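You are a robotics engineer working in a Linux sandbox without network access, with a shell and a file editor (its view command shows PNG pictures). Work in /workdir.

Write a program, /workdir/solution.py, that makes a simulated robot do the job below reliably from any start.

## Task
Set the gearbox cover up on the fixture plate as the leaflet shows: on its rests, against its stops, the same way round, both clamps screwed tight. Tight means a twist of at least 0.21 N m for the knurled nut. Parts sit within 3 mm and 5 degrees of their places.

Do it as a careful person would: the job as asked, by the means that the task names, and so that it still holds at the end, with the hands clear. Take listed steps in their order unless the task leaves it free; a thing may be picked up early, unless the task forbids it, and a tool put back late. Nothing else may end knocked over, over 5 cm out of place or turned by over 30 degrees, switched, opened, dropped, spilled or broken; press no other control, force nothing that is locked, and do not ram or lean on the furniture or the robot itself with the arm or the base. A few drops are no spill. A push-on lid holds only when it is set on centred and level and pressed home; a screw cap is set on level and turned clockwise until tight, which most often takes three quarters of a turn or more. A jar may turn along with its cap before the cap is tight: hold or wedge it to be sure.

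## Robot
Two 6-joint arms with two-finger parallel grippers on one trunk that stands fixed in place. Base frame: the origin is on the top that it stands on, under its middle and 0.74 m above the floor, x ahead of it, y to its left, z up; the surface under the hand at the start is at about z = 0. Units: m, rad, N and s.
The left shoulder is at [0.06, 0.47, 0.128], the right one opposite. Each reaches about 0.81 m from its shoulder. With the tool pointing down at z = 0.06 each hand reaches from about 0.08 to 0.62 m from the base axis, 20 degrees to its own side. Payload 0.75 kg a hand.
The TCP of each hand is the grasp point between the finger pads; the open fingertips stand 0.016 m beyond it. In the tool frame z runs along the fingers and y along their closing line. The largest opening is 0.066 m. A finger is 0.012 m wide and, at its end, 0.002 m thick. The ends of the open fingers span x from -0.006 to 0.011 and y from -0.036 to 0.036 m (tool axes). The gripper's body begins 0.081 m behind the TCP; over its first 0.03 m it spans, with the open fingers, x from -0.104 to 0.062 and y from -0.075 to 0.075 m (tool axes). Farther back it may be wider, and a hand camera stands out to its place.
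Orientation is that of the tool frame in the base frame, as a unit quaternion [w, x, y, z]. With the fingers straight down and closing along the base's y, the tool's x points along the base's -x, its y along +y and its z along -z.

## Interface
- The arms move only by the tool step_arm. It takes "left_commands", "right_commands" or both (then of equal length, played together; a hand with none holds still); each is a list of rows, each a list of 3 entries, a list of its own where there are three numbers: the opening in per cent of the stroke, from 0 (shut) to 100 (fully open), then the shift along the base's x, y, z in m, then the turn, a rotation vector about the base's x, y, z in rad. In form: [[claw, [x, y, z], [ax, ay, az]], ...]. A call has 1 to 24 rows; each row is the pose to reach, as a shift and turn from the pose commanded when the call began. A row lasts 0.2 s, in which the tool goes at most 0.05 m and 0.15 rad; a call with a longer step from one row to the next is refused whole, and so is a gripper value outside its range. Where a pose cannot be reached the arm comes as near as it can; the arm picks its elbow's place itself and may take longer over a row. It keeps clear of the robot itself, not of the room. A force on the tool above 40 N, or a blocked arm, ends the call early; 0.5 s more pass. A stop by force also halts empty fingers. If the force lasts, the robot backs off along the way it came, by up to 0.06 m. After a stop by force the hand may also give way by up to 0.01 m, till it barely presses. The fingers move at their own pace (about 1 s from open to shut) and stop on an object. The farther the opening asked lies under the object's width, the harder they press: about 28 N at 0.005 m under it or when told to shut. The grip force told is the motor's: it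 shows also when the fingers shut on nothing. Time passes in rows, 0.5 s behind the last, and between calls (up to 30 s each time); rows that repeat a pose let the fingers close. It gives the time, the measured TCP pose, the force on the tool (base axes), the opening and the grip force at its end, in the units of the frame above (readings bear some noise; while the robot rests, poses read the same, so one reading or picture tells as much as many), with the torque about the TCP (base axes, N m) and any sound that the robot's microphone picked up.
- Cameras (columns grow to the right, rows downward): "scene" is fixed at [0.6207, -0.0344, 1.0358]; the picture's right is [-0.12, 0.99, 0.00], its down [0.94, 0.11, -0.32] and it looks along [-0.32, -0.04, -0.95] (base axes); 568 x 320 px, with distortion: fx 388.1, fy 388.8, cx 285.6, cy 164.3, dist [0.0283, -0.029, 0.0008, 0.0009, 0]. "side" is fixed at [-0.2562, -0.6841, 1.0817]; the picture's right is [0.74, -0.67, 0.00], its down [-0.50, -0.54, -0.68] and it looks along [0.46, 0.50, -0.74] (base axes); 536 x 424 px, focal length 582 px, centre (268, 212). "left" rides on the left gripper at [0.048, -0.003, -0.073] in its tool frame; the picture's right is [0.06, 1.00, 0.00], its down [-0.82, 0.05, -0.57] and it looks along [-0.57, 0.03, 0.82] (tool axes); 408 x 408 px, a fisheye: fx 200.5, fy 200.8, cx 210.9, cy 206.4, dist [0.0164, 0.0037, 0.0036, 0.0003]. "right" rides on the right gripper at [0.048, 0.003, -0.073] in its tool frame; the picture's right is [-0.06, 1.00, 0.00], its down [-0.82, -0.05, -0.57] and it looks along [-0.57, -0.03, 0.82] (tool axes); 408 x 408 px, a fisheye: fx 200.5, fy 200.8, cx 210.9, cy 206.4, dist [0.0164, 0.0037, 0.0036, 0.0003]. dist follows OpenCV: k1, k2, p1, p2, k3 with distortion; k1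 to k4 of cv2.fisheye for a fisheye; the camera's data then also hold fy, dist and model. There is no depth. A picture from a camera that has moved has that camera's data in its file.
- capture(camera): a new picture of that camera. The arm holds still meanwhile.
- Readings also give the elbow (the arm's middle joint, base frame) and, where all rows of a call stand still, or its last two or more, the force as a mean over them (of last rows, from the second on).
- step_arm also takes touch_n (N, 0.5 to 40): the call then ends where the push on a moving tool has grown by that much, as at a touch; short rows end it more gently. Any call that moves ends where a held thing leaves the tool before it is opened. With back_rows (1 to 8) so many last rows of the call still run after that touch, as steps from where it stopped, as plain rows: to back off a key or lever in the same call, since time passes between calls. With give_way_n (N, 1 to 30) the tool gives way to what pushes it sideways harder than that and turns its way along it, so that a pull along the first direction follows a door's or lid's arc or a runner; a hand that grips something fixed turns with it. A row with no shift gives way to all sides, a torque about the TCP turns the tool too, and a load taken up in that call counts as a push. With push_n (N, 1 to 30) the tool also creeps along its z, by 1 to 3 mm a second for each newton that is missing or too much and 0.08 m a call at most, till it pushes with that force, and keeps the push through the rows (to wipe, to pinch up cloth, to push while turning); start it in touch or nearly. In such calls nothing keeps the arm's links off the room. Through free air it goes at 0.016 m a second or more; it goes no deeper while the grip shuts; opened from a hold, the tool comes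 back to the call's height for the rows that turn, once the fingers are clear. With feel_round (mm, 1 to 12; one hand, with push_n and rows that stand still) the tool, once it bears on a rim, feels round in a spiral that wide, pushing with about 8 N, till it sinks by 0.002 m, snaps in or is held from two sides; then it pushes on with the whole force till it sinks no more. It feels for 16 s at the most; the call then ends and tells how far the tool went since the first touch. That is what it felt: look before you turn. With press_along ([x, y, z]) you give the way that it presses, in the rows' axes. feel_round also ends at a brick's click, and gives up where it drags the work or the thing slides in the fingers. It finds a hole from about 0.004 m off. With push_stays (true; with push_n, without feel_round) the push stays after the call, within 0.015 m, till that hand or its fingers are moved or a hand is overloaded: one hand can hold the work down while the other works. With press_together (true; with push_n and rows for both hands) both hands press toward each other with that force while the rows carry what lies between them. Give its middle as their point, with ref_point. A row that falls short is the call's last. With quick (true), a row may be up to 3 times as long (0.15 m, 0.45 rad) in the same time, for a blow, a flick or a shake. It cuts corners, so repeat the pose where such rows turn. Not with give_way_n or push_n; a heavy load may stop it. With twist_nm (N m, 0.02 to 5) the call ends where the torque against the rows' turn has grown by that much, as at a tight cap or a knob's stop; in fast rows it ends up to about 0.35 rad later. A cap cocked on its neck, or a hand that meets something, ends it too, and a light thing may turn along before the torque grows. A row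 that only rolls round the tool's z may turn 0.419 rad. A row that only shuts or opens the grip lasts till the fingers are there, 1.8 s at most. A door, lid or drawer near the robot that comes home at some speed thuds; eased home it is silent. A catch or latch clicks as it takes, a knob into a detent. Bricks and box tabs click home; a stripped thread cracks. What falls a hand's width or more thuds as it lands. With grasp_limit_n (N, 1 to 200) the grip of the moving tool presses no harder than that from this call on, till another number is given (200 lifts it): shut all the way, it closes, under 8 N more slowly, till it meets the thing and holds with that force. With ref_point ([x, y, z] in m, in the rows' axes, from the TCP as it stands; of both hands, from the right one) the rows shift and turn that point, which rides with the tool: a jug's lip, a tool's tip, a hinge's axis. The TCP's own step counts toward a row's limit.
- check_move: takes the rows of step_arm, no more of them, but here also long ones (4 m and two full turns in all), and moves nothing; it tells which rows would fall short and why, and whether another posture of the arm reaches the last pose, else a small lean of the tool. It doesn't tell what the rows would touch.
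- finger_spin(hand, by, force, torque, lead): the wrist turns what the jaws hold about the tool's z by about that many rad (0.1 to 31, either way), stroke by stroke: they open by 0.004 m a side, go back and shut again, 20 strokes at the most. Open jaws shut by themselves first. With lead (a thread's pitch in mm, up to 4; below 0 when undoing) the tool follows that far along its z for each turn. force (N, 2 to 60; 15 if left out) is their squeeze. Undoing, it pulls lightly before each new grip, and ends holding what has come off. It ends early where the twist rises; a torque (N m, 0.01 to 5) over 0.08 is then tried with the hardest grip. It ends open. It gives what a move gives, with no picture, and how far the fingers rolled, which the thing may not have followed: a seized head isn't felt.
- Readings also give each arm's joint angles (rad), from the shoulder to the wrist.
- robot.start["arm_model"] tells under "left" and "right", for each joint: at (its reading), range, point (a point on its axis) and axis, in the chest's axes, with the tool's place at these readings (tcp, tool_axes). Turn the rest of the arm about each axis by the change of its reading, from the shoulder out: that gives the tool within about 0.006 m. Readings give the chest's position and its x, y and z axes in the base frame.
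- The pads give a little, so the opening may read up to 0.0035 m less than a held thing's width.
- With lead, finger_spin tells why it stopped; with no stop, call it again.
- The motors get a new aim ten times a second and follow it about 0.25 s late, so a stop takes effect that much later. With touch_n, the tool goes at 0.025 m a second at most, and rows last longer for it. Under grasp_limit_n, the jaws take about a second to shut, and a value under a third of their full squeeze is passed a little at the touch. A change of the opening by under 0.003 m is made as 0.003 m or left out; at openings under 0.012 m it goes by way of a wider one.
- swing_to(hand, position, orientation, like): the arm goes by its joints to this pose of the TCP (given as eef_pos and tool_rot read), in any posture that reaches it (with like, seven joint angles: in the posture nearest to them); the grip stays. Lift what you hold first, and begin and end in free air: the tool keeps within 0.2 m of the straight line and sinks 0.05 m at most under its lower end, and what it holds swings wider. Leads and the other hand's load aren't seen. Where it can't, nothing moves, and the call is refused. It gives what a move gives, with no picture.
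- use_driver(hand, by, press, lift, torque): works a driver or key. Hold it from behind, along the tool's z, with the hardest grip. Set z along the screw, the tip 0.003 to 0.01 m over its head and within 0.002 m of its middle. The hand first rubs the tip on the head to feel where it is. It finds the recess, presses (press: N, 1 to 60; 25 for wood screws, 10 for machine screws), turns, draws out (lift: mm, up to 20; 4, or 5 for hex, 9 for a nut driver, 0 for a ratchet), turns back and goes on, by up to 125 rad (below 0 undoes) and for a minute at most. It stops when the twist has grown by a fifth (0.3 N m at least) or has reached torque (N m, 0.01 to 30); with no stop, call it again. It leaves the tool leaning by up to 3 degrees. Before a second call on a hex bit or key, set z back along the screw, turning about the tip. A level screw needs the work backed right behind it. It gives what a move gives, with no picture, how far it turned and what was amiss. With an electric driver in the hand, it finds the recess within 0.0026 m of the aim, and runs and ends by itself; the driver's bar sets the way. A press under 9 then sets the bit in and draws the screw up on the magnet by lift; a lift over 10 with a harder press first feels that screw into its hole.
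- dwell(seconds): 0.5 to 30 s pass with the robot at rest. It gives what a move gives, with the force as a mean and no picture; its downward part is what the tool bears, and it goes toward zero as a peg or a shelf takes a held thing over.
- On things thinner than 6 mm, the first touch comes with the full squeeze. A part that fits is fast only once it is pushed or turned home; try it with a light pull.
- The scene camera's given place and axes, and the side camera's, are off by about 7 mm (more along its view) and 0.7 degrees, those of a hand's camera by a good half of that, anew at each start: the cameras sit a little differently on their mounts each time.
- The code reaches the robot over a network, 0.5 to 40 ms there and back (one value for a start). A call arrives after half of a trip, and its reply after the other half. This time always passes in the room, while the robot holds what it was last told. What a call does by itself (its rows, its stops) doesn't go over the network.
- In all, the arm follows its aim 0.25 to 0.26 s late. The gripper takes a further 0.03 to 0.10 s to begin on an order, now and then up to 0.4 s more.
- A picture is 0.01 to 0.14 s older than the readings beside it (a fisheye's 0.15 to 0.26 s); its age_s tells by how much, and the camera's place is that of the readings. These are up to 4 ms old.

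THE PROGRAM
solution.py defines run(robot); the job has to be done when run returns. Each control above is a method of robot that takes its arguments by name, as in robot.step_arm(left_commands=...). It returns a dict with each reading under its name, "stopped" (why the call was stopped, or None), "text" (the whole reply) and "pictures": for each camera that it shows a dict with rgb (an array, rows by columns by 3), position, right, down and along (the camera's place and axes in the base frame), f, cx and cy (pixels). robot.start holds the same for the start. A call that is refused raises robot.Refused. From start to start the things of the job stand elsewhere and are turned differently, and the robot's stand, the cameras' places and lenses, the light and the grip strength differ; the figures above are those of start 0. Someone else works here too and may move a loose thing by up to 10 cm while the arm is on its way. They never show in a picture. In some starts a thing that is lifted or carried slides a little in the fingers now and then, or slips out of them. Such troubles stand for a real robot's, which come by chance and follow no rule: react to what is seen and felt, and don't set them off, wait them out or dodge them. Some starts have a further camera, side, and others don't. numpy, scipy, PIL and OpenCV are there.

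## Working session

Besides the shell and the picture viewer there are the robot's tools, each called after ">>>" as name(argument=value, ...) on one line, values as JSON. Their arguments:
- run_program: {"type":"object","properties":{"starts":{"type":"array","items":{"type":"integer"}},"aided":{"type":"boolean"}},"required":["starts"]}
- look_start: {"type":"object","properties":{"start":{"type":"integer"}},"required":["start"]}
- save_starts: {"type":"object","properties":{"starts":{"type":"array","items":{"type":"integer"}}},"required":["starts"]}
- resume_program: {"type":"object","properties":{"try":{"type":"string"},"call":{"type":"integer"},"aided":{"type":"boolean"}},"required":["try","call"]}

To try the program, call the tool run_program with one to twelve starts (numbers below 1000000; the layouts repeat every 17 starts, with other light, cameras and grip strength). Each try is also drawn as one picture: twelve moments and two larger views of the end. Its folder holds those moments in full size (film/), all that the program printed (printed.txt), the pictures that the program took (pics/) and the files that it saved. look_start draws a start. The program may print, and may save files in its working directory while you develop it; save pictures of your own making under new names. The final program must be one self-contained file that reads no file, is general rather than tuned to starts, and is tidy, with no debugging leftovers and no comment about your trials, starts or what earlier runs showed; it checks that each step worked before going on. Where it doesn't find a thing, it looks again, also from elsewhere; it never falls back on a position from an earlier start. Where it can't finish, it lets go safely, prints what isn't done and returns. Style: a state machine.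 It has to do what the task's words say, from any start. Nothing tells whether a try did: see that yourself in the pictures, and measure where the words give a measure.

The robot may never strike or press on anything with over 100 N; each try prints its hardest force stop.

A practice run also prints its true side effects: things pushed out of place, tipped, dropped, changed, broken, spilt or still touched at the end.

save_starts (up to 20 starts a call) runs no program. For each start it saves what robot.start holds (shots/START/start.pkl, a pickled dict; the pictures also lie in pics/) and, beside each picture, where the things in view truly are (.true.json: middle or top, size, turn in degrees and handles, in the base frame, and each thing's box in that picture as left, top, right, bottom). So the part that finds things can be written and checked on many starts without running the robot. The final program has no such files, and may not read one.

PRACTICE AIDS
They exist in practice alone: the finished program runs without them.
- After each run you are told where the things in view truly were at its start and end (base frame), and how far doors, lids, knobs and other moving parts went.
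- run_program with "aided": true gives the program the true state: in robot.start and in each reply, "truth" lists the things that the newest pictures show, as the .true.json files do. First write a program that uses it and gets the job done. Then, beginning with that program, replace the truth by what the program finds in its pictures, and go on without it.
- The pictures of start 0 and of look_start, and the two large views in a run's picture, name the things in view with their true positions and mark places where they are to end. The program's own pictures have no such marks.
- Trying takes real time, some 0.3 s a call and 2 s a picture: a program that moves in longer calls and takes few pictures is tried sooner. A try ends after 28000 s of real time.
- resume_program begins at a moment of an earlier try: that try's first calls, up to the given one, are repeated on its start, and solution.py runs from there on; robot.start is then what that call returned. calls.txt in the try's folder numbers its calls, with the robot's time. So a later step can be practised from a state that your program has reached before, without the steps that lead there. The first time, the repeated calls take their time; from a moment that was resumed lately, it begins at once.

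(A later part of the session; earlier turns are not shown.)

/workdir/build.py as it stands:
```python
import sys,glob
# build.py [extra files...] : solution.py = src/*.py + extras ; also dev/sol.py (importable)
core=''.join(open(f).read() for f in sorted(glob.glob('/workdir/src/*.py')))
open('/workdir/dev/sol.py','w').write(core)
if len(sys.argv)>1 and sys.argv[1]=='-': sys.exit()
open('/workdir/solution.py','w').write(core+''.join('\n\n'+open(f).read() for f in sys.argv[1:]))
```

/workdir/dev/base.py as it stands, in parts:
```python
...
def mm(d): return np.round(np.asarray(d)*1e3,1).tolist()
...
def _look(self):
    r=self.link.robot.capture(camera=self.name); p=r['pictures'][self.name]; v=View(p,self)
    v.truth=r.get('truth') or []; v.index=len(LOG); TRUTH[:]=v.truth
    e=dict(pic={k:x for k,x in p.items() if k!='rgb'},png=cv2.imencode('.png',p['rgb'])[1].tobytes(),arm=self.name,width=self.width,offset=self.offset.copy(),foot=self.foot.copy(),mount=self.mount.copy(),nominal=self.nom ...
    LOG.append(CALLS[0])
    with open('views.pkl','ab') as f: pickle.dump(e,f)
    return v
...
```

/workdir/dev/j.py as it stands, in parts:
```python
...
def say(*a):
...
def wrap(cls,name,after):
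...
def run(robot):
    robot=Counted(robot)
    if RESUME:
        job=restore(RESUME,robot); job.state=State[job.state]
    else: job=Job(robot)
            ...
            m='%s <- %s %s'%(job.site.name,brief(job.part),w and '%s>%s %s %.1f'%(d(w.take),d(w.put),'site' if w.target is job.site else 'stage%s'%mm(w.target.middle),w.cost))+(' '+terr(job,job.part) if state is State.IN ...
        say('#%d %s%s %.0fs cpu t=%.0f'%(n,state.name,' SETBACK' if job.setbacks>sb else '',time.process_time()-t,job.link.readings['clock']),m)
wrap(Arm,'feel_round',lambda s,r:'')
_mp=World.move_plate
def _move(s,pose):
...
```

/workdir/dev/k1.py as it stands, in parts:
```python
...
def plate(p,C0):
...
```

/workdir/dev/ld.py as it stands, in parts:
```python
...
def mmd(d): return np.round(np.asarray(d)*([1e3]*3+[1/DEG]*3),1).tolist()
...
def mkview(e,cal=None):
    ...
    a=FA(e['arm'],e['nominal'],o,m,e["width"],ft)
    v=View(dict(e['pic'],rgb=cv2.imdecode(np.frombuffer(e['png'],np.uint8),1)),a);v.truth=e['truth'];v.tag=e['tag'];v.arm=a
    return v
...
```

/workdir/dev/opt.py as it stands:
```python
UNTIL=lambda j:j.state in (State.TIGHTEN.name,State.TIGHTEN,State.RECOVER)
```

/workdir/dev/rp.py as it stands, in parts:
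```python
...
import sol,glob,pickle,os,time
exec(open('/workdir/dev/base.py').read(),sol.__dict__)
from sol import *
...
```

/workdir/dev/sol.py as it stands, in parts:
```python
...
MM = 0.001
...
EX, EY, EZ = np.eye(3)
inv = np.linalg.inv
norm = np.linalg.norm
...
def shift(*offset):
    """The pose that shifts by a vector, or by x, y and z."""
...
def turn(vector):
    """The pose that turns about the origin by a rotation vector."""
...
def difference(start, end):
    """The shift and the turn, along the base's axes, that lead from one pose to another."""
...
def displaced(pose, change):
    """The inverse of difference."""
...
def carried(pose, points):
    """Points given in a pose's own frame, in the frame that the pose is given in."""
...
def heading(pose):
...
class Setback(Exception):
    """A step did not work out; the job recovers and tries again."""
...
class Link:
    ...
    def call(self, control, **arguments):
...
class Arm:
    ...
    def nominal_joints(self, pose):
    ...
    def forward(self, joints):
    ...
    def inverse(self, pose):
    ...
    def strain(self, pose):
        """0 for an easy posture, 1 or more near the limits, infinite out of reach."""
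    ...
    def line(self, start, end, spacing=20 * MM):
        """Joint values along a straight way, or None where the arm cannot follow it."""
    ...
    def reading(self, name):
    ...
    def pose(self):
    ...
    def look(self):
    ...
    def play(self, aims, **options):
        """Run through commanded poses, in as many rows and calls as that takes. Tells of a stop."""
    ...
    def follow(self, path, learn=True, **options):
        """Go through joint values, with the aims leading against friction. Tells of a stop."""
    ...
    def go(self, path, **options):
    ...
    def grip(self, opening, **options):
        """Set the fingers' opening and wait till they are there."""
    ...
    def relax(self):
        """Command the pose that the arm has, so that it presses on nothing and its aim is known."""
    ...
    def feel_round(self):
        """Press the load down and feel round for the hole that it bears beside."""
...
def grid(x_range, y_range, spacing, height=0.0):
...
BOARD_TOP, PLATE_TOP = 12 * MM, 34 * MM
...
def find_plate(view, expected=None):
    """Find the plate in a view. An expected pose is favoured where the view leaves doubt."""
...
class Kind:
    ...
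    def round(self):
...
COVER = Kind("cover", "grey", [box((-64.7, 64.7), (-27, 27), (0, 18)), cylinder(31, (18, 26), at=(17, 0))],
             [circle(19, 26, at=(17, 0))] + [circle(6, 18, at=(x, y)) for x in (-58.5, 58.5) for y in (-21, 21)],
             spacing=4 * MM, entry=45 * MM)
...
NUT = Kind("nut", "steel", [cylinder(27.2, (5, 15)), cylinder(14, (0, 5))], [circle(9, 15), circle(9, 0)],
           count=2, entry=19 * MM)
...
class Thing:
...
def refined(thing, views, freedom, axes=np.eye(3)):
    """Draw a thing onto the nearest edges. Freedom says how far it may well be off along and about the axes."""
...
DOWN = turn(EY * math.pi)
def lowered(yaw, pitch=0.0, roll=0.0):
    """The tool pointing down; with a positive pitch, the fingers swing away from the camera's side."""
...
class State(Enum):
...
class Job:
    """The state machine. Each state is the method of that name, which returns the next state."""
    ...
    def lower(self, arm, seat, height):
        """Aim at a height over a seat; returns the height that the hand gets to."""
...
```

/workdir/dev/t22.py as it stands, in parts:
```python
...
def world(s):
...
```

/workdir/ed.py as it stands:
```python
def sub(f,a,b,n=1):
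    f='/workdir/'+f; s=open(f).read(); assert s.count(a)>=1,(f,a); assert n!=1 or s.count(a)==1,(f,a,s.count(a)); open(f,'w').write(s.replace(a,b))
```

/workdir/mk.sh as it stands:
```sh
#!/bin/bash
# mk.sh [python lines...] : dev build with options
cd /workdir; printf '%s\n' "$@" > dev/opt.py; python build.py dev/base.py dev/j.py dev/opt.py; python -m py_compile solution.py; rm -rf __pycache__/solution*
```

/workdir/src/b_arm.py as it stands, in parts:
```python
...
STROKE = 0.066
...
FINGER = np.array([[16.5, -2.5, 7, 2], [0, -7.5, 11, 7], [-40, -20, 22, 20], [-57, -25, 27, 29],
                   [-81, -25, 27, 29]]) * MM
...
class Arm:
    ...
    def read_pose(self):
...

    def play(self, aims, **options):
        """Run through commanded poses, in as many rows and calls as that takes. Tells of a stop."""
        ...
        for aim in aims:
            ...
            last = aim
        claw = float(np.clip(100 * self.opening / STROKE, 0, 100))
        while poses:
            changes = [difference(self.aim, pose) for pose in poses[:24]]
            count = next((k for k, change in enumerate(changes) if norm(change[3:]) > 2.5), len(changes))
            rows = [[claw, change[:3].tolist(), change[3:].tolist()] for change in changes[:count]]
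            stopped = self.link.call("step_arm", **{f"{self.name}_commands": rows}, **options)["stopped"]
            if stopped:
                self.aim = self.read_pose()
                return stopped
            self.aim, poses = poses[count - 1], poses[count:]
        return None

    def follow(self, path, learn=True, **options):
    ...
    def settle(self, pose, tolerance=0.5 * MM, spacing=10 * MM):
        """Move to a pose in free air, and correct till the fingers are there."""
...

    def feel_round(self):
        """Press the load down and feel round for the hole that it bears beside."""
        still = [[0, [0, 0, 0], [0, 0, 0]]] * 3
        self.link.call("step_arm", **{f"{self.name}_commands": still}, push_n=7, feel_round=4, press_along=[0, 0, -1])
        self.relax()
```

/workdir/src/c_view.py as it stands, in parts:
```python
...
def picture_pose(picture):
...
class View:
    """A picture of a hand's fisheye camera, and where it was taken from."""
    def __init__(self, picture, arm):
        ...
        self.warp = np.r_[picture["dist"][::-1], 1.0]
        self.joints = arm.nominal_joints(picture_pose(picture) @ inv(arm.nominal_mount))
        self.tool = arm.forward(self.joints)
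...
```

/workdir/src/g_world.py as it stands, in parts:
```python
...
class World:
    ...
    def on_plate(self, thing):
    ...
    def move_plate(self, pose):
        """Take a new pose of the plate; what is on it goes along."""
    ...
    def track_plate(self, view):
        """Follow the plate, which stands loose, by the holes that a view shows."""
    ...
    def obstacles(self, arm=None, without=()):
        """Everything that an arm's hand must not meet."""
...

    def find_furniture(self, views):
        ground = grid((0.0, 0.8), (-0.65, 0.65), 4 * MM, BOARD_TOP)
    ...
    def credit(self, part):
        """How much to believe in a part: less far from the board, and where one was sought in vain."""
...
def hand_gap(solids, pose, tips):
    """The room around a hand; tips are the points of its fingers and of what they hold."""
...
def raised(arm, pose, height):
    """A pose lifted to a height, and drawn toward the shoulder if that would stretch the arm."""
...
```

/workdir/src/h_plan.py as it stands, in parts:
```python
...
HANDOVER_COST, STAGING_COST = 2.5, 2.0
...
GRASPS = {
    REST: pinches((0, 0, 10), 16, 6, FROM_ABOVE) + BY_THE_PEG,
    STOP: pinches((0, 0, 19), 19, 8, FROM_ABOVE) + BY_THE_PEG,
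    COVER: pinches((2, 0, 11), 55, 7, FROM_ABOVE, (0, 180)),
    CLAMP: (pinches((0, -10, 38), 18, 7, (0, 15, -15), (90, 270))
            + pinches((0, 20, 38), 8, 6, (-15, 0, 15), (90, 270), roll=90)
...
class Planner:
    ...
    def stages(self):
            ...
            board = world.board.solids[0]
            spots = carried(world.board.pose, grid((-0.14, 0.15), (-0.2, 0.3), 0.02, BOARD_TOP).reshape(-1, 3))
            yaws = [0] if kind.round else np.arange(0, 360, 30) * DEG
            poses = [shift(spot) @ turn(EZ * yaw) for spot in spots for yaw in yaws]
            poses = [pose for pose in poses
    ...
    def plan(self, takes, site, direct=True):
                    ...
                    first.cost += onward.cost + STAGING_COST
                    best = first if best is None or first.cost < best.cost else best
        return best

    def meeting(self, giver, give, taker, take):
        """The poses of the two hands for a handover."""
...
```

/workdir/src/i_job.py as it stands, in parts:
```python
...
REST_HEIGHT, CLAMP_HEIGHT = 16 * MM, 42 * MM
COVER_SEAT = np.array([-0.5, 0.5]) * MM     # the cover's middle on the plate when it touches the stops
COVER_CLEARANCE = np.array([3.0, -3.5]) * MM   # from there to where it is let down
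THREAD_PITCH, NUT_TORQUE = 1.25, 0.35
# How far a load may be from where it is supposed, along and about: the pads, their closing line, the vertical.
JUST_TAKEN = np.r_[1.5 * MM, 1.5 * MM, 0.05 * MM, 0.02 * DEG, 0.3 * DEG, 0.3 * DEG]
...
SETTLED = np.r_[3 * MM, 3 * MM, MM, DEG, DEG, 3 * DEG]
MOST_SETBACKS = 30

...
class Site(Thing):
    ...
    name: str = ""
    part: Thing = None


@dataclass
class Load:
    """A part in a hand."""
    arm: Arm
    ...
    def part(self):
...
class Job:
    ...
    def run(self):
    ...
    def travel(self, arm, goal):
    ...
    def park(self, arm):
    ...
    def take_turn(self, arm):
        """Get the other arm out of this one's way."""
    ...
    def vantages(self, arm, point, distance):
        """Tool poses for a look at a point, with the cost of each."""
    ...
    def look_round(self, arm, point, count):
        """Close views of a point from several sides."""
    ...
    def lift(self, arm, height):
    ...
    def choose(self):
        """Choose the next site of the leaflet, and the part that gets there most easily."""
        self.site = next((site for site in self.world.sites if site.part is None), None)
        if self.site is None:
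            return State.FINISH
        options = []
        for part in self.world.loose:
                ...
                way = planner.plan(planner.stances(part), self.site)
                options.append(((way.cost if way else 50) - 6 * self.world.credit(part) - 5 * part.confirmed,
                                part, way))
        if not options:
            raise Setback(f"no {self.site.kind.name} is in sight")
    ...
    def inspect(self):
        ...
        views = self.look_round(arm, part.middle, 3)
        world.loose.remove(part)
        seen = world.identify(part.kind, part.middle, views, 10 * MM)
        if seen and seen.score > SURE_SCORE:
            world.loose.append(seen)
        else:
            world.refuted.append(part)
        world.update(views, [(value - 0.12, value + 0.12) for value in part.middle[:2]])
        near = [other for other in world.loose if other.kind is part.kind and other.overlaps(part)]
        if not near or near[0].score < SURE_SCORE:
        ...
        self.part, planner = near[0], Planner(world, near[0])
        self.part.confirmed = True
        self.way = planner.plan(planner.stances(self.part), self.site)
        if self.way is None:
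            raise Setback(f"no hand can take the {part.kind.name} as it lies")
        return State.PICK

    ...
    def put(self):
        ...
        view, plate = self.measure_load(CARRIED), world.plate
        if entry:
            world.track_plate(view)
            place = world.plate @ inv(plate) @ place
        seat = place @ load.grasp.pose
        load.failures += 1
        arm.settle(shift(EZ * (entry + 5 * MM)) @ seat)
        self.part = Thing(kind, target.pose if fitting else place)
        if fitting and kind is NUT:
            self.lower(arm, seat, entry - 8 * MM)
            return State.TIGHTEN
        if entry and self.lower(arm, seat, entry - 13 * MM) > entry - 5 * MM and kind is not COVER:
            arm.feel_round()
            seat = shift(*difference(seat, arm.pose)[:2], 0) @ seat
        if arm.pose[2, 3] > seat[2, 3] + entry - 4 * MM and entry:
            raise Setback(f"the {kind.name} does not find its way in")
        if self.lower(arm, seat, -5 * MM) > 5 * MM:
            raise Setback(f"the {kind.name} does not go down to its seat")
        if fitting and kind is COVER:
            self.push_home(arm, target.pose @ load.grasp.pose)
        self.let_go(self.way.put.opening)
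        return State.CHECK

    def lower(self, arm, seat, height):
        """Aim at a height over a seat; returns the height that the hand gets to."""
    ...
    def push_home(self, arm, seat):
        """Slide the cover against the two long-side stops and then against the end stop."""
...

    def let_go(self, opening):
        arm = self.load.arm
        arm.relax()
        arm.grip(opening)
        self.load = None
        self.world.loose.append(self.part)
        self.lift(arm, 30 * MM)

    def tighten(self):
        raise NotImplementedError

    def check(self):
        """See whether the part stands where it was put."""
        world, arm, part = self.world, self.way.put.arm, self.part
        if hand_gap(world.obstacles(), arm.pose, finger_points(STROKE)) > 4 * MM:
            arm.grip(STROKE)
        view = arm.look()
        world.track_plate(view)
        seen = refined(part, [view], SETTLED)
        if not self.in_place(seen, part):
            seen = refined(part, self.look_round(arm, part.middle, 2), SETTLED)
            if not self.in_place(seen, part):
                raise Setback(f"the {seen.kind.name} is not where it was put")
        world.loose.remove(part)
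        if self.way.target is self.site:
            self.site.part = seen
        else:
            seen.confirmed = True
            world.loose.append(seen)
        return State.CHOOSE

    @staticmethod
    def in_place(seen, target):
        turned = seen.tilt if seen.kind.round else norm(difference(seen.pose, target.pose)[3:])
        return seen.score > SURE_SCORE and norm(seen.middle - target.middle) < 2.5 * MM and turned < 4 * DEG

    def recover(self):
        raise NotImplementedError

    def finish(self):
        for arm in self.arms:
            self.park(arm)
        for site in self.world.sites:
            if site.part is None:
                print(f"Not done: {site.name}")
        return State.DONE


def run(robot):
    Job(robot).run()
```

```bash
cd /workdir; python - <<'E'
from ed import sub
sub('src/c_view.py','self.joints = arm.nominal_joints(picture_pose(picture) @ inv(arm.nominal_mount))','self.joints = arm.joints')
sub('dev/base.py',"cast=self.cast.copy(),call=CALLS[0])","cast=self.cast.copy(),call=CALLS[0],joints=v.joints,opening=self.opening)")
sub('dev/ld.py',"    width=0\n","    width=0\n    joints=None\n")
sub('dev/ld.py',"    v=View(dict(e['pic']","    a.joints=e['joints'] if 'joints' in e else a.nominal_joints(picture_pose(e['pic'])@inv(e['nominal']))\n    v=View(dict(e['pic']")
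sub('dev/rp.py',"    v=View(dict(e['pic']","    a.joints=e['joints'] if 'joints' in e else a.nominal_joints(picture_pose(e['pic'])@inv(e['nominal'])); a.opening=e.get('opening',a.opening)\n    v=View(dict(e['pic']")
E
cat > dev/e3.py <<'E'
def _t(self):
    load=self.load; arm=load.arm; seat=self.site.pose@load.grasp.pose
    for k in range(6):
        t=self.link.readings['clock']
        r=self.link.call('finger_spin',hand=arm.name,by=31,lead=1.25,torque=0.35)
        say(k,'%.0fs'%(r['clock']-t),mmd(difference(seat,arm.pose)),arm.width,arm.reading('contact_force'),arm.reading('joint angles')[-1],'|',r['stopped'],'|',[x for x in r['text'].split('\n') if not x.startswith(('left_','right_','chest','clock'))],[x for x in r if not x.startswith(('left_','right_','chest','clock'))])
        arm.look(); say('   true',[(t['name'][:6],t['centre'],t['tilt'],t['yaw']) for t in TRUTH if t['name'] in('knurled nut','heel clamp') and t['centre'][1]>-.2])
        if r['stopped']: break
    return State.DONE
Job.tighten=_t
E
./mk.sh "RESUME='016_start7/cp_0460_*.pkl'" "exec(open('/workdir/dev/e3.py').read())"
```

```text
(no output)
```

>>> resume_program(try="016_start7", call=460, aided=true)

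```text
start 7: the program ran to its end; ended at 1173 s after 6 calls; force stops 0; side effects: fixture cover is still touched; fixture clamp0 is still touched; fixture nut0 is still touched; picture: runs/017_start7/film.png
truly, at the start (base frame, m): fixture plate middle [0.336, -0.098, 0.054], turned -2.0 degrees; rest button middle [0.304, 0.18, 0.025], turned 178.0 degrees; rest button middle [0.277, 0.14, 0.026], turned -90.0 degrees; rest button middle [0.37, 0.235, 0.025], turned 48.0 degrees; stop post middle [0.334, 0.022, 0.033], turned 61.0 degrees; stop post middle [0.41, 0.252, 0.033], turned 25.0 degrees; stop post middle [0.309, 0.213, 0.033], turned 105.0 degrees; cast gearbox cover middle [0.422, 0.14, 0.025], turned 93.0 degrees; heel clamp middle [0.38, -0.28, 0.041], turned -90.0 degrees; heel clamp middle [0.38, -0.36, 0.041], turned -90.0 degrees; knurled nut middle [0.381, -0.425, 0.02], turned 8.0 degrees; knurled nut middle [0.466, -0.351, 0.02], turned 97.0 degrees; measuring fixture kit board middle [0.322, -0.09, 0.012], turned -90.0 degrees; clamp holder middle [0.382, -0.32, 0.036], turned -90.0 degrees; red test lead middle [0.356, 0.315, 0.003]; red banana plug middle [0.202, 0.295, 0.006], turned -90.0 degrees
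truly, at the end (base frame, m): fixture plate middle [0.337, -0.098, 0.054], turned -2.0 degrees; rest button middle [0.286, -0.108, 0.037], turned 73.0 degrees; rest button middle [0.337, -0.085, 0.037], turned -149.0 degrees; rest button middle [0.386, -0.112, 0.037], turned 33.0 degrees; stop post middle [0.388, -0.061, 0.046], turned 60.0 degrees; stop post middle [0.262, -0.083, 0.045], turned -19.0 degrees; stop post middle [0.287, -0.057, 0.047], turned 31.0 degrees; cast gearbox cover middle [0.343, -0.096, 0.063], turned -2.0 degrees; heel clamp middle [0.284, -0.136, 0.055], turned -11.0 degrees; heel clamp middle [0.385, -0.138, 0.055], turned -1.0 degrees; knurled nut middle [0.285, -0.133, 0.088], turned 64.0 degrees; knurled nut middle [0.467, -0.351, 0.02], turned 97.0 degrees; measuring fixture kit board middle [0.322, -0.09, 0.012], turned -90.0 degrees; yellow banana plug middle [0.202, 0.38, 0.006], turned -90.0 degrees; red banana plug middle [0.202, 0.335, 0.006], turned -90.0 degrees; yellow banana plug middle [0.202, 0.42, 0.006], turned -90.0 degrees
```

```bash
cd /workdir; cat runs/017_start7/log.txt
```

```text
0 67s [-0.3, 1.5, -3.2, -1.1, -0.1, -103.3] 0.0653 [0.2, -0.4, -1.0] 2.609 | None | ['fingers rolled: 5.568', 'strokes: 4'] ['stopped', 'text', 'fingers rolled', 'strokes', 'truth', 'pictures']
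   true [('heel c', [0.285, -0.137, 0.055], 0, -18.0), ('heel c', [0.386, -0.139, 0.055], 0, -2.0), ('knurle', [0.285, -0.134, 0.09], 0, 111.0)]
1 100s [2.8, 0.7, -25.3, -1.9, -0.1, -130.3] 0.0658 [-3.4, -2.6, 1.3] 3.06 | None | ['fingers rolled: 6.109', 'strokes: 5'] ['stopped', 'text', 'fingers rolled', 'strokes', 'truth', 'pictures']
   true [('heel c', [0.286, -0.135, 0.055], 0, -24.0), ('heel c', [0.386, -0.138, 0.055], 0, -2.0), ('knurle', [0.285, -0.133, 0.088], 0, 68.0)]
2 27s [-0.9, 0.0, -25.0, -2.9, -0.4, -123.1] 0.0189 [0.5, 0.5, 0.5] 2.941 | the arm has no room for the strokes | ['fingers rolled: 0.052', 'strokes: 3', 'stopped: the arm has no room for the strokes'] ['stopped', 'text', 'fingers rolled', 'strokes', 'truth', 'pictures']
   true [('heel c', [0.284, -0.136, 0.055], 0, -11.0), ('heel c', [0.385, -0.138, 0.055], 0, -1.0), ('knurle', [0.285, -0.133, 0.088], 0, 64.0)]
#460 TIGHTEN 0s cpu t=1173 
```

```bash
cd /workdir; cat > dev/e3.py <<'E'
def _t(self):
    load=self.load; arm=load.arm; seat=self.site.pose@load.grasp.pose
    def tell(n):
        arm.look(); say(n,mmd(difference(seat,arm.pose)),'w%.1f'%(arm.width*1e3),arm.reading('contact_force'),arm.reading('moment'),'q6',arm.reading('joint angles')[-1],[(t['name'][:3],*[round(c*1e3) for c in t['centre']],t['tilt'],t['yaw']) for t in TRUTH if t['name'] in('knurled nut','heel clamp') and t['centre'][1]>-.2 and t['centre'][0]<.33])
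    tell('start')
    arm.feel_round(); tell('felt')
    seat=shift(*difference(seat,arm.pose)[:2],0)@arm.pose@shift(0,0,arm.pose[2,3]-seat[2,3])
    seat=shift(*arm.pose[:2,3],(self.site.pose@load.grasp.pose)[2,3])@lowered(heading(arm.pose@DOWN))
    self.lower(arm,seat,0); tell('lowered')
    arm.relax(); tell('relaxed')
    arm.grip(0.036); tell('open')
    arm.play([arm.aim@turn(-EZ*2.4)]); tell('back')
    arm.grip(0.0); tell('shut')
    for k in range(6):
        s=arm.play([arm.aim@turn(EZ*0.8)]*2,twist_nm=0.3); tell('turn %s'%s)
    return State.DONE
Job.tighten=_t
E
./mk.sh "RESUME='016_start7/cp_0460_*.pkl'" "exec(open('/workdir/dev/e3.py').read())"
```

```text
(no output)
```

>>> resume_program(try="016_start7", call=460, aided=true)

```text
start 7: the program ran to its end; ended at 1003 s after 26 calls; force stops 0; side effects: fixture nut0 is still touched; picture: runs/018_start7/film.png
truly, at the start (base frame, m): fixture plate middle [0.336, -0.098, 0.054], turned -2.0 degrees; rest button middle [0.304, 0.18, 0.025], turned 178.0 degrees; rest button middle [0.277, 0.14, 0.026], turned -90.0 degrees; rest button middle [0.37, 0.235, 0.025], turned 48.0 degrees; stop post middle [0.334, 0.022, 0.033], turned 61.0 degrees; stop post middle [0.41, 0.252, 0.033], turned 25.0 degrees; stop post middle [0.309, 0.213, 0.033], turned 105.0 degrees; cast gearbox cover middle [0.422, 0.14, 0.025], turned 93.0 degrees; heel clamp middle [0.38, -0.28, 0.041], turned -90.0 degrees; heel clamp middle [0.38, -0.36, 0.041], turned -90.0 degrees; knurled nut middle [0.381, -0.425, 0.02], turned 8.0 degrees; knurled nut middle [0.466, -0.351, 0.02], turned 97.0 degrees; measuring fixture kit board middle [0.322, -0.09, 0.012], turned -90.0 degrees;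 clamp holder middle [0.382, -0.32, 0.036], turned -90.0 degrees; red test lead middle [0.356, 0.315, 0.003]; red banana plug middle [0.202, 0.295, 0.006], turned -90.0 degrees
truly, at the end (base frame, m): fixture plate middle [0.336, -0.098, 0.054], turned -2.0 degrees; stop post middle [0.387, -0.061, 0.045], turned 60.0 degrees; stop post middle [0.261, -0.083, 0.045], turned -19.0 degrees; stop post middle [0.288, -0.058, 0.045], turned 32.0 degrees; cast gearbox cover middle [0.335, -0.096, 0.063], turned -2.0 degrees; heel clamp middle [0.286, -0.136, 0.055], turned -2.0 degrees; heel clamp middle [0.386, -0.139, 0.055], turned -2.0 degrees; knurled nut middle [0.285, -0.134, 0.09], turned 126.0 degrees; knurled nut middle [0.466, -0.351, 0.02], turned 97.0 degrees; measuring fixture kit board middle [0.322, -0.09, 0.012], turned -90.0 degrees; yellow banana plug middle [0.202, 0.38, 0.006], turned -90.0 degrees; red banana plug middle [0.202, 0.335, 0.006], turned -90.0 degrees; yellow banana plug middle [0.202, 0.42, 0.006], turned -90.0 degrees; red banana plug middle [0.202, 0.295, 0.006], turned -90.0 degrees; clamp holder middle [0.382, -0.32, 0.036], turned -90.0 degrees; yellow test lead middle [0.356, 0.4, 0.003]
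```

```bash
cd /workdir; cat runs/018_start7/log.txt; grep -o "stopped.*\|the right tool went[^|]*" runs/018_start7/replies.txt
```

```text
start [1.1, 0.8, 17.9, 0.4, -0.4, 46.3] w26.5 [-1.1, 0.6, 19.4] [-0.35, 0.28, 0.02] q6 -0.003 [('hee', 286, -136, 55, 0, -2.0), ('knu', 286, -134, 103, 4, 49.0)]
    #461+2 feel_round 
felt [-0.1, 1.3, 5.7, 0.2, 0.0, 46.3] w25.1 [-0.2, -2.2, -4.3] [0.22, -0.08, 0.0] q6 -0.005 [('hee', 286, -136, 55, 0, -2.0), ('knu', 285, -134, 91, 0, 40.0)]
    #464+1 lower aim 0 at [0.0, 0.1, 5.4, 0.4, -0.3, -0.0] F [4.1, 3.9, 18.6]
lowered [0.0, 0.1, 5.4, 0.4, -0.3, -0.0] w25.1 [4.1, 3.9, 18.6] [-0.27, 0.31, 0.02] q6 -0.005 [('hee', 286, -136, 55, 0, -2.0), ('knu', 285, -134, 91, 0, 40.0)]
relaxed [0.0, -0.0, 5.6, 0.3, -0.2, 0.1] w25.1 [-1.0, -0.6, -1.8] [0.15, -0.1, 0.02] q6 -0.003 [('hee', 286, -136, 55, 0, -2.0), ('knu', 285, -134, 91, 0, 40.0)]
    #468+1 grip right 36 -> 36.1 
open [0.0, 0.1, 5.8, 0.3, -0.2, 0.1] w36.1 [0.1, -0.8, -1.5] [0.08, 0.02, 0.02] q6 -0.003 [('hee', 286, -136, 55, 0, -2.0), ('knu', 285, -134, 91, 0, 40.0)]
back [0.2, 0.5, 5.8, -0.1, -0.9, 137.3] w36.1 [3.6, 4.2, 0.5] [-0.23, 0.08, -0.01] q6 -2.4 [('hee', 286, -136, 55, 0, -2.0), ('knu', 285, -134, 91, 0, 40.0)]
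    #472+1 grip right 0 -> 24.8 
shut [0.4, 0.1, 5.6, -0.2, -0.7, 137.6] w24.8 [2.1, 3.1, -0.3] [-0.13, 0.14, -0.02] q6 -2.403 [('hee', 286, -136, 55, 0, -2.0), ('knu', 285, -134, 91, 0, 41.0)]
turn None [0.5, -0.4, 5.6, -0.0, -0.5, 91.9] w24.8 [2.1, 2.9, 3.0] [-0.16, 0.04, 0.03] q6 -1.607 [('hee', 286, -136, 55, 0, -2.0), ('knu', 285, -134, 91, 0, -4.0)]
turn None [0.0, -0.8, 5.5, 0.2, -0.4, 46.2] w24.8 [1.8, 2.2, -0.1] [-0.13, -0.08, 0.04] q6 -0.808 [('hee', 286, -136, 55, 0, -2.0), ('knu', 285, -134, 91, 0, -50.0)]
turn None [-0.6, -0.8, 5.4, 0.2, -0.2, 0.5] w24.8 [3.0, 2.6, 1.2] [-0.31, 0.03, 0.07] q6 -0.009 [('hee', 286, -136, 55, 0, -2.0), ('knu', 285, -134, 90, 0, -96.0)]
turn None [-1.0, -0.4, 5.3, 0.4, 0.0, -45.3] w24.8 [1.3, 3.2, -0.5] [-0.52, 0.02, 0.05] q6 0.789 [('hee', 286, -136, 55, 0, -2.0), ('knu', 285, -134, 90, 0, -142.0)]
turn None [-1.0, 0.1, 5.0, 0.6, 0.2, -90.9] w24.8 [1.9, 4.7, -0.1] [-0.4, 0.11, 0.05] q6 1.587 [('hee', 286, -136, 55, 0, -2.0), ('knu', 285, -134, 90, 0, 172.0)]
turn None [-0.6, 0.4, 4.9, 0.7, 0.4, -136.9] w24.8 [0.5, 1.7, -0.1] [-0.21, -0.07, 0.06] q6 2.388 [('hee', 286, -136, 55, 0, -2.0), ('knu', 285, -134, 90, 0, 126.0)]
#460 TIGHTEN 1s cpu t=1003 
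the right tool went since the first touch: [-0.0012, 0.0005, -0.0126] 
stopped in row 3 (right hand): it sank and bears again, or is held from two sides; the commanded pose is now the measured one
```

```bash
cd /workdir; python - <<'E'
from ed import sub
sub('src/b_arm.py','''    def feel_round(self):''','''    def roll(self, angle, pace, **options):
        """Turn the last joint alone to an angle, by a pace per row. Tells of a stop."""
        while abs(angle - self.nominal_joints(self.aim)[5]) > 0.01:
            left = angle - self.nominal_joints(self.aim)[5]
            count = math.ceil(abs(left) / pace)
            turns = np.outer(np.linspace(0, left, count + 1)[1:25], self.aim[:3, 2])
            if self.send([np.r_[0, 0, 0, vector] for vector in turns], **options):
                return self.link.readings["stopped"]
        return None

    def feel_round(self):''')
sub('src/b_arm.py','''        claw = float(np.clip(100 * self.opening / STROKE, 0, 100))
        while poses:
            changes = [difference(self.aim, pose) for pose in poses[:24]]
            count = next((k for k, change in enumerate(changes) if norm(change[3:]) > 2.5), len(changes))
            rows = [[claw, change[:3].tolist(), change[3:].tolist()] for change in changes[:count]]
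            stopped = self.link.call("step_arm", **{f"{self.name}_commands": rows}, **options)["stopped"]
            if stopped:
                self.aim = self.read_pose()
                return stopped
            self.aim, poses = poses[count - 1], poses[count:]
        return None
''','''        while poses:
            changes = [difference(self.aim, pose) for pose in poses[:24]]
            count = next((k for k, change in enumerate(changes) if norm(change[3:]) > 2.5), len(changes))
            if self.send(changes[:count], **options):
                return self.link.readings["stopped"]
            poses = poses[count:]
        return None
''')
sub('src/b_arm.py','''    def play(self, aims, **options):''','''    def send(self, changes, **options):
        """One call with a row for each change of the commanded pose. Tells of a stop."""
        claw = float(np.clip(100 * self.opening / STROKE, 0, 100))
        rows = [[claw, change[:3].tolist(), change[3:].tolist()] for change in changes]
        stopped = self.link.call("step_arm", **{f"{self.name}_commands": rows}, **options)["stopped"]
        self.aim = self.read_pose() if stopped else displaced(self.aim, changes[-1])
        return stopped

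    def play(self, aims, **options):''')
sub('src/b_arm.py','''        still = [[0, [0, 0, 0], [0, 0, 0]]] * 3
        self.link.call("step_arm", **{f"{self.name}_commands": still}, push_n=7, feel_round=4, press_along=[0, 0, -1])
''','''        self.send([np.zeros(6)] * 3, push_n=7, feel_round=4, press_along=[0, 0, -1])
''')
E
cat > dev/e3.py <<'E'
def _t(self):
    load=self.load; arm=load.arm; seat=self.site.pose@load.grasp.pose
    def tell(n):
        arm.look(); say(n,mmd(difference(seat,arm.pose))[:5],'w%.1f'%(arm.width*1e3),arm.reading('contact_force'),arm.reading('moment'),'q6',arm.reading('joint angles')[-1],[(t['name'][:3],*[round(c*1e3) for c in t['centre']],t['tilt'],t['yaw']) for t in TRUTH if t['name'] in('knurled nut','heel clamp') and t['centre'][1]>-.2 and t['centre'][0]<.33])
    arm.feel_round(); tell('felt')
    spot=carried(self.site.pose,EZ*(7*MM+FINGER[0,0])); spot[:2]=arm.pose[:2,3]
    seat=shift(spot)@lowered(0)
    def regrip():
        arm.grip(0.038); arm.roll(-2.7,0.4)
        arm.settle(shift(spot)@lowered(heading(arm.pose@DOWN)),1.0*MM); arm.grip(0.0)
    for k in range(12):
        regrip()
        s=arm.roll(2.7,0.23,twist_nm=0.25); tell('turn %s'%s)
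        if s: break
    arm.relax(); tell('relaxed')
    for tq in (0.3,0.3,0.5,0.8):
        regrip(); tell('regrip')
        s=arm.roll(-1.5,0.05,twist_nm=tq); tell('turn %.1f %s'%(tq,s)); arm.relax()
    return State.DONE
Job.tighten=_t
E
./mk.sh "RESUME='016_start7/cp_0460_*.pkl'" "exec(open('/workdir/dev/e3.py').read())"
```

```text
(no output)
```

>>> resume_program(try="016_start7", call=460, aided=true)

```text
start 7: the program ran to its end; ended at 1126 s after 94 calls; force stops 0; side effects: none; picture: runs/019_start7/film.png
truly, at the start (base frame, m): fixture plate middle [0.336, -0.098, 0.054], turned -2.0 degrees; rest button middle [0.304, 0.18, 0.025], turned 178.0 degrees; rest button middle [0.277, 0.14, 0.026], turned -90.0 degrees; rest button middle [0.37, 0.235, 0.025], turned 48.0 degrees; stop post middle [0.334, 0.022, 0.033], turned 61.0 degrees; stop post middle [0.41, 0.252, 0.033], turned 25.0 degrees; stop post middle [0.309, 0.213, 0.033], turned 105.0 degrees; cast gearbox cover middle [0.422, 0.14, 0.025], turned 93.0 degrees; heel clamp middle [0.38, -0.28, 0.041], turned -90.0 degrees; heel clamp middle [0.38, -0.36, 0.041], turned -90.0 degrees; knurled nut middle [0.381, -0.425, 0.02], turned 8.0 degrees; knurled nut middle [0.466, -0.351, 0.02], turned 97.0 degrees; measuring fixture kit board middle [0.322, -0.09, 0.012], turned -90.0 degrees; clamp holder middle [0.382, -0.32, 0.036], turned -90.0 degrees; red test lead middle [0.356, 0.315, 0.003]; red banana plug middle [0.202, 0.295, 0.006], turned -90.0 degrees
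truly, at the end (base frame, m): fixture plate middle [0.336, -0.097, 0.054], turned -2.0 degrees; stop post middle [0.387, -0.061, 0.045], turned 60.0 degrees; stop post middle [0.261, -0.082, 0.045], turned -19.0 degrees; stop post middle [0.288, -0.057, 0.045], turned 31.0 degrees; cast gearbox cover middle [0.335, -0.096, 0.063], turned -2.0 degrees; heel clamp middle [0.286, -0.134, 0.055], turned -2.0 degrees; heel clamp middle [0.386, -0.138, 0.055], turned -2.0 degrees; knurled nut middle [0.285, -0.132, 0.083], turned -7.0 degrees; knurled nut middle [0.466, -0.35, 0.02], turned 97.0 degrees; measuring fixture kit board middle [0.322, -0.089, 0.012], turned -90.0 degrees; yellow banana plug middle [0.202, 0.38, 0.006], turned -90.0 degrees; red banana plug middle [0.202, 0.335, 0.006], turned -90.0 degrees; clamp holder middle [0.382, -0.319, 0.036], turned -90.0 degrees; yellow banana plug middle [0.202, 0.42, 0.006], turned -90.0 degrees; red banana plug middle [0.202, 0.295, 0.006], turned -90.0 degrees; yellow test lead middle [0.356, 0.4, 0.003]
```

```bash
cd /workdir; grep -v "grip right" runs/019_start7/log.txt; grep -o "stopped.*\|heard.*\|sound.*" runs/019_start7/replies.txt
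```

```text
    #460+2 feel_round 
felt [-0.2, 1.3, 5.6, 0.2, 0.0] w25.1 [2.9, 3.6, -1.3] [-0.14, 0.13, -0.03] q6 -0.005 [('hee', 286, -136, 55, 0, -2.0), ('knu', 285, -134, 91, 0, 40.0)]
    #465+5 settle [-0.7, -0.9, 1.8, 0.1, -0.1, 0.2]
turn None [0.5, 3.1, -2.9, 0.0, 0.2] w24.8 [-0.8, 0.1, 0.6] [-0.1, 0.25, 0.05] q6 2.69 [('hee', 286, -136, 55, 0, -2.0), ('knu', 285, -134, 90, 0, 106.0)]
    #475+2 settle [-0.2, 0.0, -0.7, 0.2, 0.3, -0.4]
turn None [-0.3, 0.1, -0.9, -0.1, -0.3] w25.1 [1.3, 1.5, 0.4] [-0.09, 0.08, 0.01] q6 2.684 [('hee', 286, -136, 55, 0, -2.0), ('knu', 285, -134, 89, 0, 157.0)]
    #482+2 settle [0.1, 0.1, 0.2, -0.2, -0.1, 0.1]
turn None [-0.2, 0.4, -1.2, -0.3, -0.2] w25.5 [-1.5, -3.1, -2.2] [-0.22, 0.08, 0.04] q6 2.684 [('hee', 286, -136, 55, 0, -2.0), ('knu', 285, -134, 88, 0, -154.0)]
    #489+2 settle [0.7, 0.6, 0.1, 0.2, 0.0, -0.0]
turn None [-0.0, -0.8, -1.1, -0.6, -0.1] w26.7 [-5.7, -10.2, 0.1] [0.22, -0.17, 0.05] q6 2.691 [('hee', 286, -136, 55, 0, -2.0), ('knu', 285, -134, 87, 0, -103.0)]
    #496+1 settle [-0.7, -0.0, -0.7, 0.0, -0.0, -0.3]
turn None [-0.5, 0.2, -0.3, 0.4, -0.2] w26.9 [5.4, 8.9, -3.8] [-0.29, -0.03, 0.06] q6 2.684 [('hee', 286, -136, 55, 0, -2.0), ('knu', 285, -134, 86, 0, -51.0)]
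    #502+1 settle [-0.4, -0.8, -0.6, -0.0, 0.1, -0.5]
turn None [0.5, 3.0, -0.4, 0.1, 0.2] w25.1 [-0.4, 0.3, 0.8] [-0.12, 0.22, 0.03] q6 2.691 [('hee', 286, -136, 55, 0, -2.0), ('knu', 285, -134, 85, 0, 15.0)]
    #508+1 settle [-0.1, -0.5, -0.5, -0.0, 0.1, -1.1]
turn None [-0.3, 0.7, -0.1, 0.5, -0.2] w25.1 [6.2, 8.9, -0.3] [-0.31, -0.05, 0.06] q6 2.681 [('hee', 286, -136, 55, 0, -2.0), ('knu', 285, -134, 83, 0, 66.0)]
    #514+1 settle [0.1, 0.2, -0.6, -0.0, 0.1, -0.1]
turn stopped in row 5 (right hand): the torque grew by the amount asked; the commanded pose is now the measured one [1.2, -0.1, 0.5, -0.1, 0.2] w25.3 [1.7, 0.7, -3.5] [-0.16, 0.15, -0.12] q6 -1.817 [('hee', 286, -135, 55, 0, -2.0), ('knu', 285, -134, 83, 0, 10.0)]
relaxed [1.2, -0.1, 0.5, -0.1, 0.2] w25.1 [0.5, -0.2, -3.3] [-0.11, 0.12, 0.05] q6 -1.819 [('hee', 286, -135, 55, 0, -2.0), ('knu', 285, -134, 83, 0, 10.0)]
    #522+1 settle [-0.1, -0.8, 0.2, -0.1, 0.1, -0.5]
regrip [0.5, 0.3, -0.0, 0.3, -0.0] w24.8 [6.6, 8.9, 1.0] [-0.22, 0.28, -0.03] q6 -2.698 [('hee', 286, -135, 55, 0, -2.0), ('knu', 285, -134, 83, 0, 10.0)]
turn 0.3 stopped in row 3 (right hand): the torque grew by the amount asked; the commanded pose is now the measured one [0.3, 0.3, -0.0, 0.3, 0.0] w24.8 [-0.4, -1.1, -0.2] [0.07, -0.03, -0.18] q6 -2.627 [('hee', 286, -135, 55, 0, -2.0), ('knu', 285, -134, 83, 0, 9.0)]
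    #530+2 settle [0.5, 0.1, 0.8, -0.0, -0.3, -0.1]
regrip [-0.6, -0.5, -0.7, -0.3, -0.0] w25.1 [6.4, 9.0, -1.3] [-0.14, 0.2, -0.01] q6 -2.702 [('hee', 286, -135, 55, 0, -2.0), ('knu', 285, -134, 83, 0, 10.0)]
turn 0.3 stopped in row 4 (right hand): the torque grew by the amount asked; the commanded pose is now the measured one [-1.2, -0.8, -0.6, -0.0, -0.3] w25.1 [-1.6, -1.1, 0.0] [0.24, -0.05, -0.15] q6 -2.606 [('hee', 286, -135, 55, 0, -2.0), ('knu', 285, -134, 83, 0, 8.0)]
    #539+1 settle [0.3, -0.2, 0.3, -0.2, 0.3, -0.1]
regrip [0.2, -0.1, -0.3, 0.3, -0.2] w25.1 [-5.5, -6.3, -0.3] [0.12, -0.21, 0.04] q6 -2.695 [('hee', 286, -135, 55, 0, -2.0), ('knu', 285, -134, 83, 0, 9.0)]
turn 0.5 stopped in row 23 (right hand): the torque grew by the amount asked; the commanded pose is now the measured one [9.5, -3.1, -0.1, -1.5, 0.0] w21.6 [1.4, 1.0, -4.4] [-0.29, 0.24, 0.11] q6 -1.71 [('hee', 286, -135, 55, 1, -2.0), ('knu', 285, -134, 83, 0, -5.0)]
    #547+2 settle [-0.8, -0.0, -0.7, -0.2, 0.0, 0.2]
regrip [1.0, 0.4, 0.7, -0.2, -0.0] w26.5 [-7.0, -8.2, 0.0] [0.29, -0.17, -0.05] q6 -2.676 [('hee', 286, -135, 55, 1, -2.0), ('knu', 285, -134, 83, 0, -5.0)]
turn 0.8 stopped in row 24 (right hand): the held thing left the tool; the commanded pose is now the measured one [12.4, -10.4, 1.0, -1.8, 1.8] w0.0 [-1.8, -2.3, -1.4] [0.18, -0.06, 0.0] q6 -1.511 [('hee', 286, -134, 55, 1, -2.0), ('knu', 285, -132, 83, 0, -7.0)]
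#460 TIGHTEN 1s cpu t=1126 
stopped in row 3 (right hand): it sank and bears again, or is held from two sides; the commanded pose is now the measured one
stopped in row 5 (right hand): the torque grew by the amount asked; the commanded pose is now the measured one
stopped in row 3 (right hand): the torque grew by the amount asked; the commanded pose is now the measured one
stopped in row 4 (right hand): the torque grew by the amount asked; the commanded pose is now the measured one
stopped in row 23 (right hand): the torque grew by the amount asked; the commanded pose is now the measured one
stopped in row 24 (right hand): the held thing left the tool; the commanded pose is now the measured one
```

```bash
cd /workdir; cat > /tmp/p2.py <<'E'
import sys; sys.path.insert(0,'/workdir')
from ed import sub
J='src/i_job.py'
sub(J,'COVER_SEAT = np.array([-0.5, 0.5]) * MM ','COVER_SEAT = np.array([-1.0, 1.0]) * MM ')
sub(J,'THREAD_PITCH, NUT_TORQUE = 1.25, 0.35\n','''THREAD_LENGTH = 7.5 * MM   # a nut drops over the stud's plain tip to this height over its seat
NUT_TORQUE = 0.26          # where the turning stops; the wrist's lag adds to it
ROLL = 2.7                 # the last joint's swing to either side in a stroke
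''')
sub(J,'''    part: Thing = None


@dataclass
class Load''','''    part: Thing = None
    done: bool = False


@dataclass
class Load''')
sub(J,'''        self.site = next((site for site in self.world.sites if site.part is None), None)
        if self.site is None:
            return State.FINISH
''','''        self.site = next((site for site in self.world.sites if not site.done), None)
        if self.site is None:
            return State.FINISH
        if self.site.part:
            return State.TIGHTEN
''')
sub(J,'''                options.append(((way.cost if way else 50) - 6 * self.world.credit(part) - 5 * part.confirmed,
                                part, way))
''','''                merit = 6 * self.world.credit(part) + 5 * part.confirmed + 8 * self.world.on_plate(part)
                options.append(((way.cost if way else 50) - merit, part, way))
''')
sub(J,'''        self.part.confirmed = True
        self.way = planner''','''        self.part.confirmed = True
        if self.in_place(self.part, self.site):
            return self.accept(self.part)
        self.way = planner''')
sub(J,'''        if self.way is None:
            raise Setback(f"there is no way''','''        if self.way is None:
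            load.failures = MOST_FAILURES
            raise Setback(f"there is no way''')
sub(J,'MOST_SETBACKS = 30','MOST_FAILURES = 5   # to put one load somewhere\nMOST_SETBACKS = 30')
s=open('/workdir/'+J).read()
a=s.index('        self.part = Thing(kind, target.pose if fitting else place)'); b=s.index('    def lower(self')
s=s[:a]+'''        if entry:
            seat = self.thread_in(arm, seat, entry)
        height = THREAD_LENGTH if fitting and kind is NUT else 0.0
        if self.lower(arm, seat, height - 5 * MM) > height + 5 * MM:
            raise Setback(f"the {kind.name} does not go down to its seat")
        if fitting and kind is COVER:
            self.push_home(arm, target.pose @ load.grasp.pose)
        self.part = Thing(kind, shift(EZ * height) @ target.pose if fitting else place)
        world.loose.append(self.part)
        self.let_go(self.way.put.opening)
        return State.CHECK

    def thread_in(self, arm, seat, entry):
        """Lower the load past its entry, feeling round if it bears on the rim. Returns the seat as found."""
        kind = self.load.kind
        if self.lower(arm, seat, entry - 13 * MM) > entry - 5 * MM and kind is not COVER:
            arm.feel_round()
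        offset = difference(seat, arm.pose)[:3]
        if offset[2] > entry - 4 * MM:
            raise Setback(f"the {kind.name} does not find its way in")
        return shift(offset * [1, 1, 0] * (kind is not COVER)) @ seat

'''+s[b:]
sub_let=s.index('    def let_go(self'); b=s.index('    def check(self):')
s=s[:sub_let]+'''    def let_go(self, opening):
        arm = self.load.arm
        arm.relax()
        arm.grip(opening)
        self.load = None
        self.lift(arm, 30 * MM)

'''+s[b:]
s=s.replace('''        world.loose.remove(part)
        if self.way.target is self.site:
            self.site.part = seen
        else:
            seen.confirmed = True
            world.loose.append(seen)
        return State.CHOOSE
''','''        part.pose, part.score, part.confirmed = seen.pose, seen.score, True
        return self.accept(part) if self.way.target is self.site else State.CHOOSE

    def accept(self, part):
        self.world.loose.remove(part)
        self.site.part, self.site.done = part, part.kind is not NUT
        return State.CHOOSE
''')
a=s.index('    def recover(self):'); b=s.index('def run(robot):')
s=s[:a]+'''    def tighten(self):
        """Screw a nut down stroke by stroke, till it resists the twist in two strokes running."""
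        site, opening = self.site, 39 * MM

        def stroke_start(arm):
            joints = arm.inverse(shift(carried(site.pose, EZ * (FINGER[0, 0] + 7 * MM))) @ DOWN)
            return arm.forward(np.r_[joints[:5], -ROLL])

        arm = min(self.arms, key=lambda arm: norm(arm.shoulder - site.middle))
        self.take_turn(arm)
        arm.opening = opening
        self.travel(arm, shift(EZ * 24 * MM) @ stroke_start(arm))
        self.world.track_plate(arm.look())
        arm.settle(shift(EZ * 22 * MM) @ stroke_start(arm), 1.5 * MM)
        resisted = 0
        for _ in range(16):
            arm.settle(stroke_start(arm), 0.8 * MM)
            arm.grip(0.0)
            if not Load(arm, NUT, GRASPS[NUT][0]).held:
                site.part = None
                raise Setback("there is no nut on the stud")
            angle, pace = (0.4 - ROLL, 0.05) if resisted else (ROLL, 0.23)
            resisted = resisted + 1 if "torque" in (arm.roll(angle, pace, twist_nm=NUT_TORQUE) or "") else 0
            arm.relax()
            arm.grip(opening)
            if resisted == 2:
                break
            arm.roll(-ROLL, 0.4)
        self.lift(arm, 35 * MM)
        if resisted < 2:
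            raise Setback("the nut does not get tight")
        seen = refined(Thing(NUT, site.pose), self.look_round(arm, site.middle, 2), SETTLED * 3)
        if not self.in_place(seen, site):
            raise Setback("the nut has not run down onto its clamp")
        site.part, site.done = seen, True
        return State.CHOOSE

    def recover(self):
        """Get the hands clear. Go on with a part that is still held; else look at everything again."""
        for arm in self.arms:
            self.withdraw(arm)
        if self.load and self.load.failures < MOST_FAILURES:
            return State.CARRY
        self.set_down()
        if not self.world.sites:
            return State.CALIBRATE
        self.find_plate_again()
        return State.SURVEY

    def withdraw(self, arm):
        """Open a hand that has no load, and raise a hand that is near the table."""
        if self.load and not self.load.held:
            self.load = None
        if not (self.load and self.load.arm is arm) and arm.opening == 0:
            arm.relax()
            arm.grip(min(STROKE, max(arm.width, 20 * MM) + 12 * MM))
        if hand_gap(self.world.obstacles(), arm.pose, self.tips(arm)) < 15 * MM:
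            arm.relax()
            arm.go(arm.line(arm.pose, raised(arm, arm.pose, arm.pose[2, 3] + 30 * MM), 6 * MM))

    def set_down(self):
        """Lay the load, if there is one, on the nearest free spot of the board."""
        if self.load is None:
            return
        arm, solids = self.load.arm, self.world.obstacles(self.load.arm)
        tips = self.tips(arm)
        height = BOARD_TOP - (tips @ arm.pose[2, :3]).min()
        poses = [shift(*spot[:2] - arm.pose[:2, 3], height - arm.pose[2, 3]) @ arm.pose
                 for spot in self.world.board_spots()]
        for pose in sorted(poses, key=lambda pose: norm(pose[:3, 3] - arm.pose[:3, 3])):
            if arm.strain(pose) < 1.5 and hand_gap(solids, shift(EZ * 10 * MM) @ pose, tips) > 9 * MM:
                self.travel(arm, shift(EZ * 20 * MM) @ pose)
                arm.follow(arm.line(arm.pose, shift(-EZ * 3 * MM) @ pose, 3 * MM) or [], learn=False)
                break
        self.let_go(min(STROKE, self.load.grasp.width + 12 * MM))

    def find_plate_again(self):
        arm = min(self.arms, key=lambda arm: norm(arm.shoulder - self.world.plate[:3, 3]))
        self.take_turn(arm)
        arm.opening = STROKE
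        for _, pose in sorted(self.vantages(arm, self.world.plate[:3, 3], 0.22), key=lambda entry: entry[0])[:9:3]:
            self.travel(arm, pose)
            seen = find_plate(arm.look(), self.world.plate)
            if seen:
                self.world.move_plate(seen.pose)
                return

    def finish(self):
        for name in [site.name for site in self.world.sites if not site.done] if self.world.sites else ["anything"]:
            print(f"Not done: {name}")
        for arm in self.arms:
            self.withdraw(arm)
        self.set_down()
        for arm in self.arms:
            self.park(arm)
        return State.DONE


'''+s[b:]
open('/workdir/'+J,'w').write(s)
sub('src/g_world.py','''    def find_furniture(self''','''    def board_spots(self):
        return carried(self.board.pose, grid((-0.14, 0.15), (-0.32, 0.33), 0.02, BOARD_TOP).reshape(-1, 3))

    def find_furniture(self''')
sub('src/h_plan.py','''            spots = carried(world.board.pose, grid((-0.14, 0.15), (-0.2, 0.3), 0.02, BOARD_TOP).reshape(-1, 3))
''','')
sub('src/h_plan.py','for spot in spots for yaw','for spot in world.board_spots() for yaw')
sub('src/h_plan.py','''                    best = first if best is None or first.cost < best.cost else best
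''','''                    best = first if best is None or first.cost < best.cost else best
                    if first.cost < first.take.cost + STAGING_COST + 0.7:
                        break
''')
sub('dev/j.py',"wrap(Arm,'feel_round',lambda s,r:'')","""wrap(Arm,'feel_round',lambda s,r:'')
wrap(Arm,'roll',lambda s,r,a,p,**k:'%.2f %s w%.1f %s'%(s.joints[5],(r or '')[:60],s.width*1e3,mm(s.pose[:3,3])) if k else None)""")
sub('dev/j.py',"""        say('#%d %s%s""","""        say('#%d %s%s""")
E
python /tmp/p2.py; ./mk.sh "UNTIL=lambda j:j.setbacks>=4"; cat > lg.sh <<'E'
#!/bin/bash
# lg.sh run : short log
cd /workdir/runs; for r in "$@"; do for d in $r*; do echo "== $d"; cat $d/printed.txt | cut -c1-200 | head -20; grep -E "^#|feel|in place False" $d/log.txt | grep -vE "^#[0-9]+ (CARRY|CHECK|PUT|PICK|CHOOSE) [0-9]" | sed -E 's/ [0-9]+s cpu//' | cut -c1-${W:-130}; done; done
E
chmod +x lg.sh
```

```text
(no output)
```

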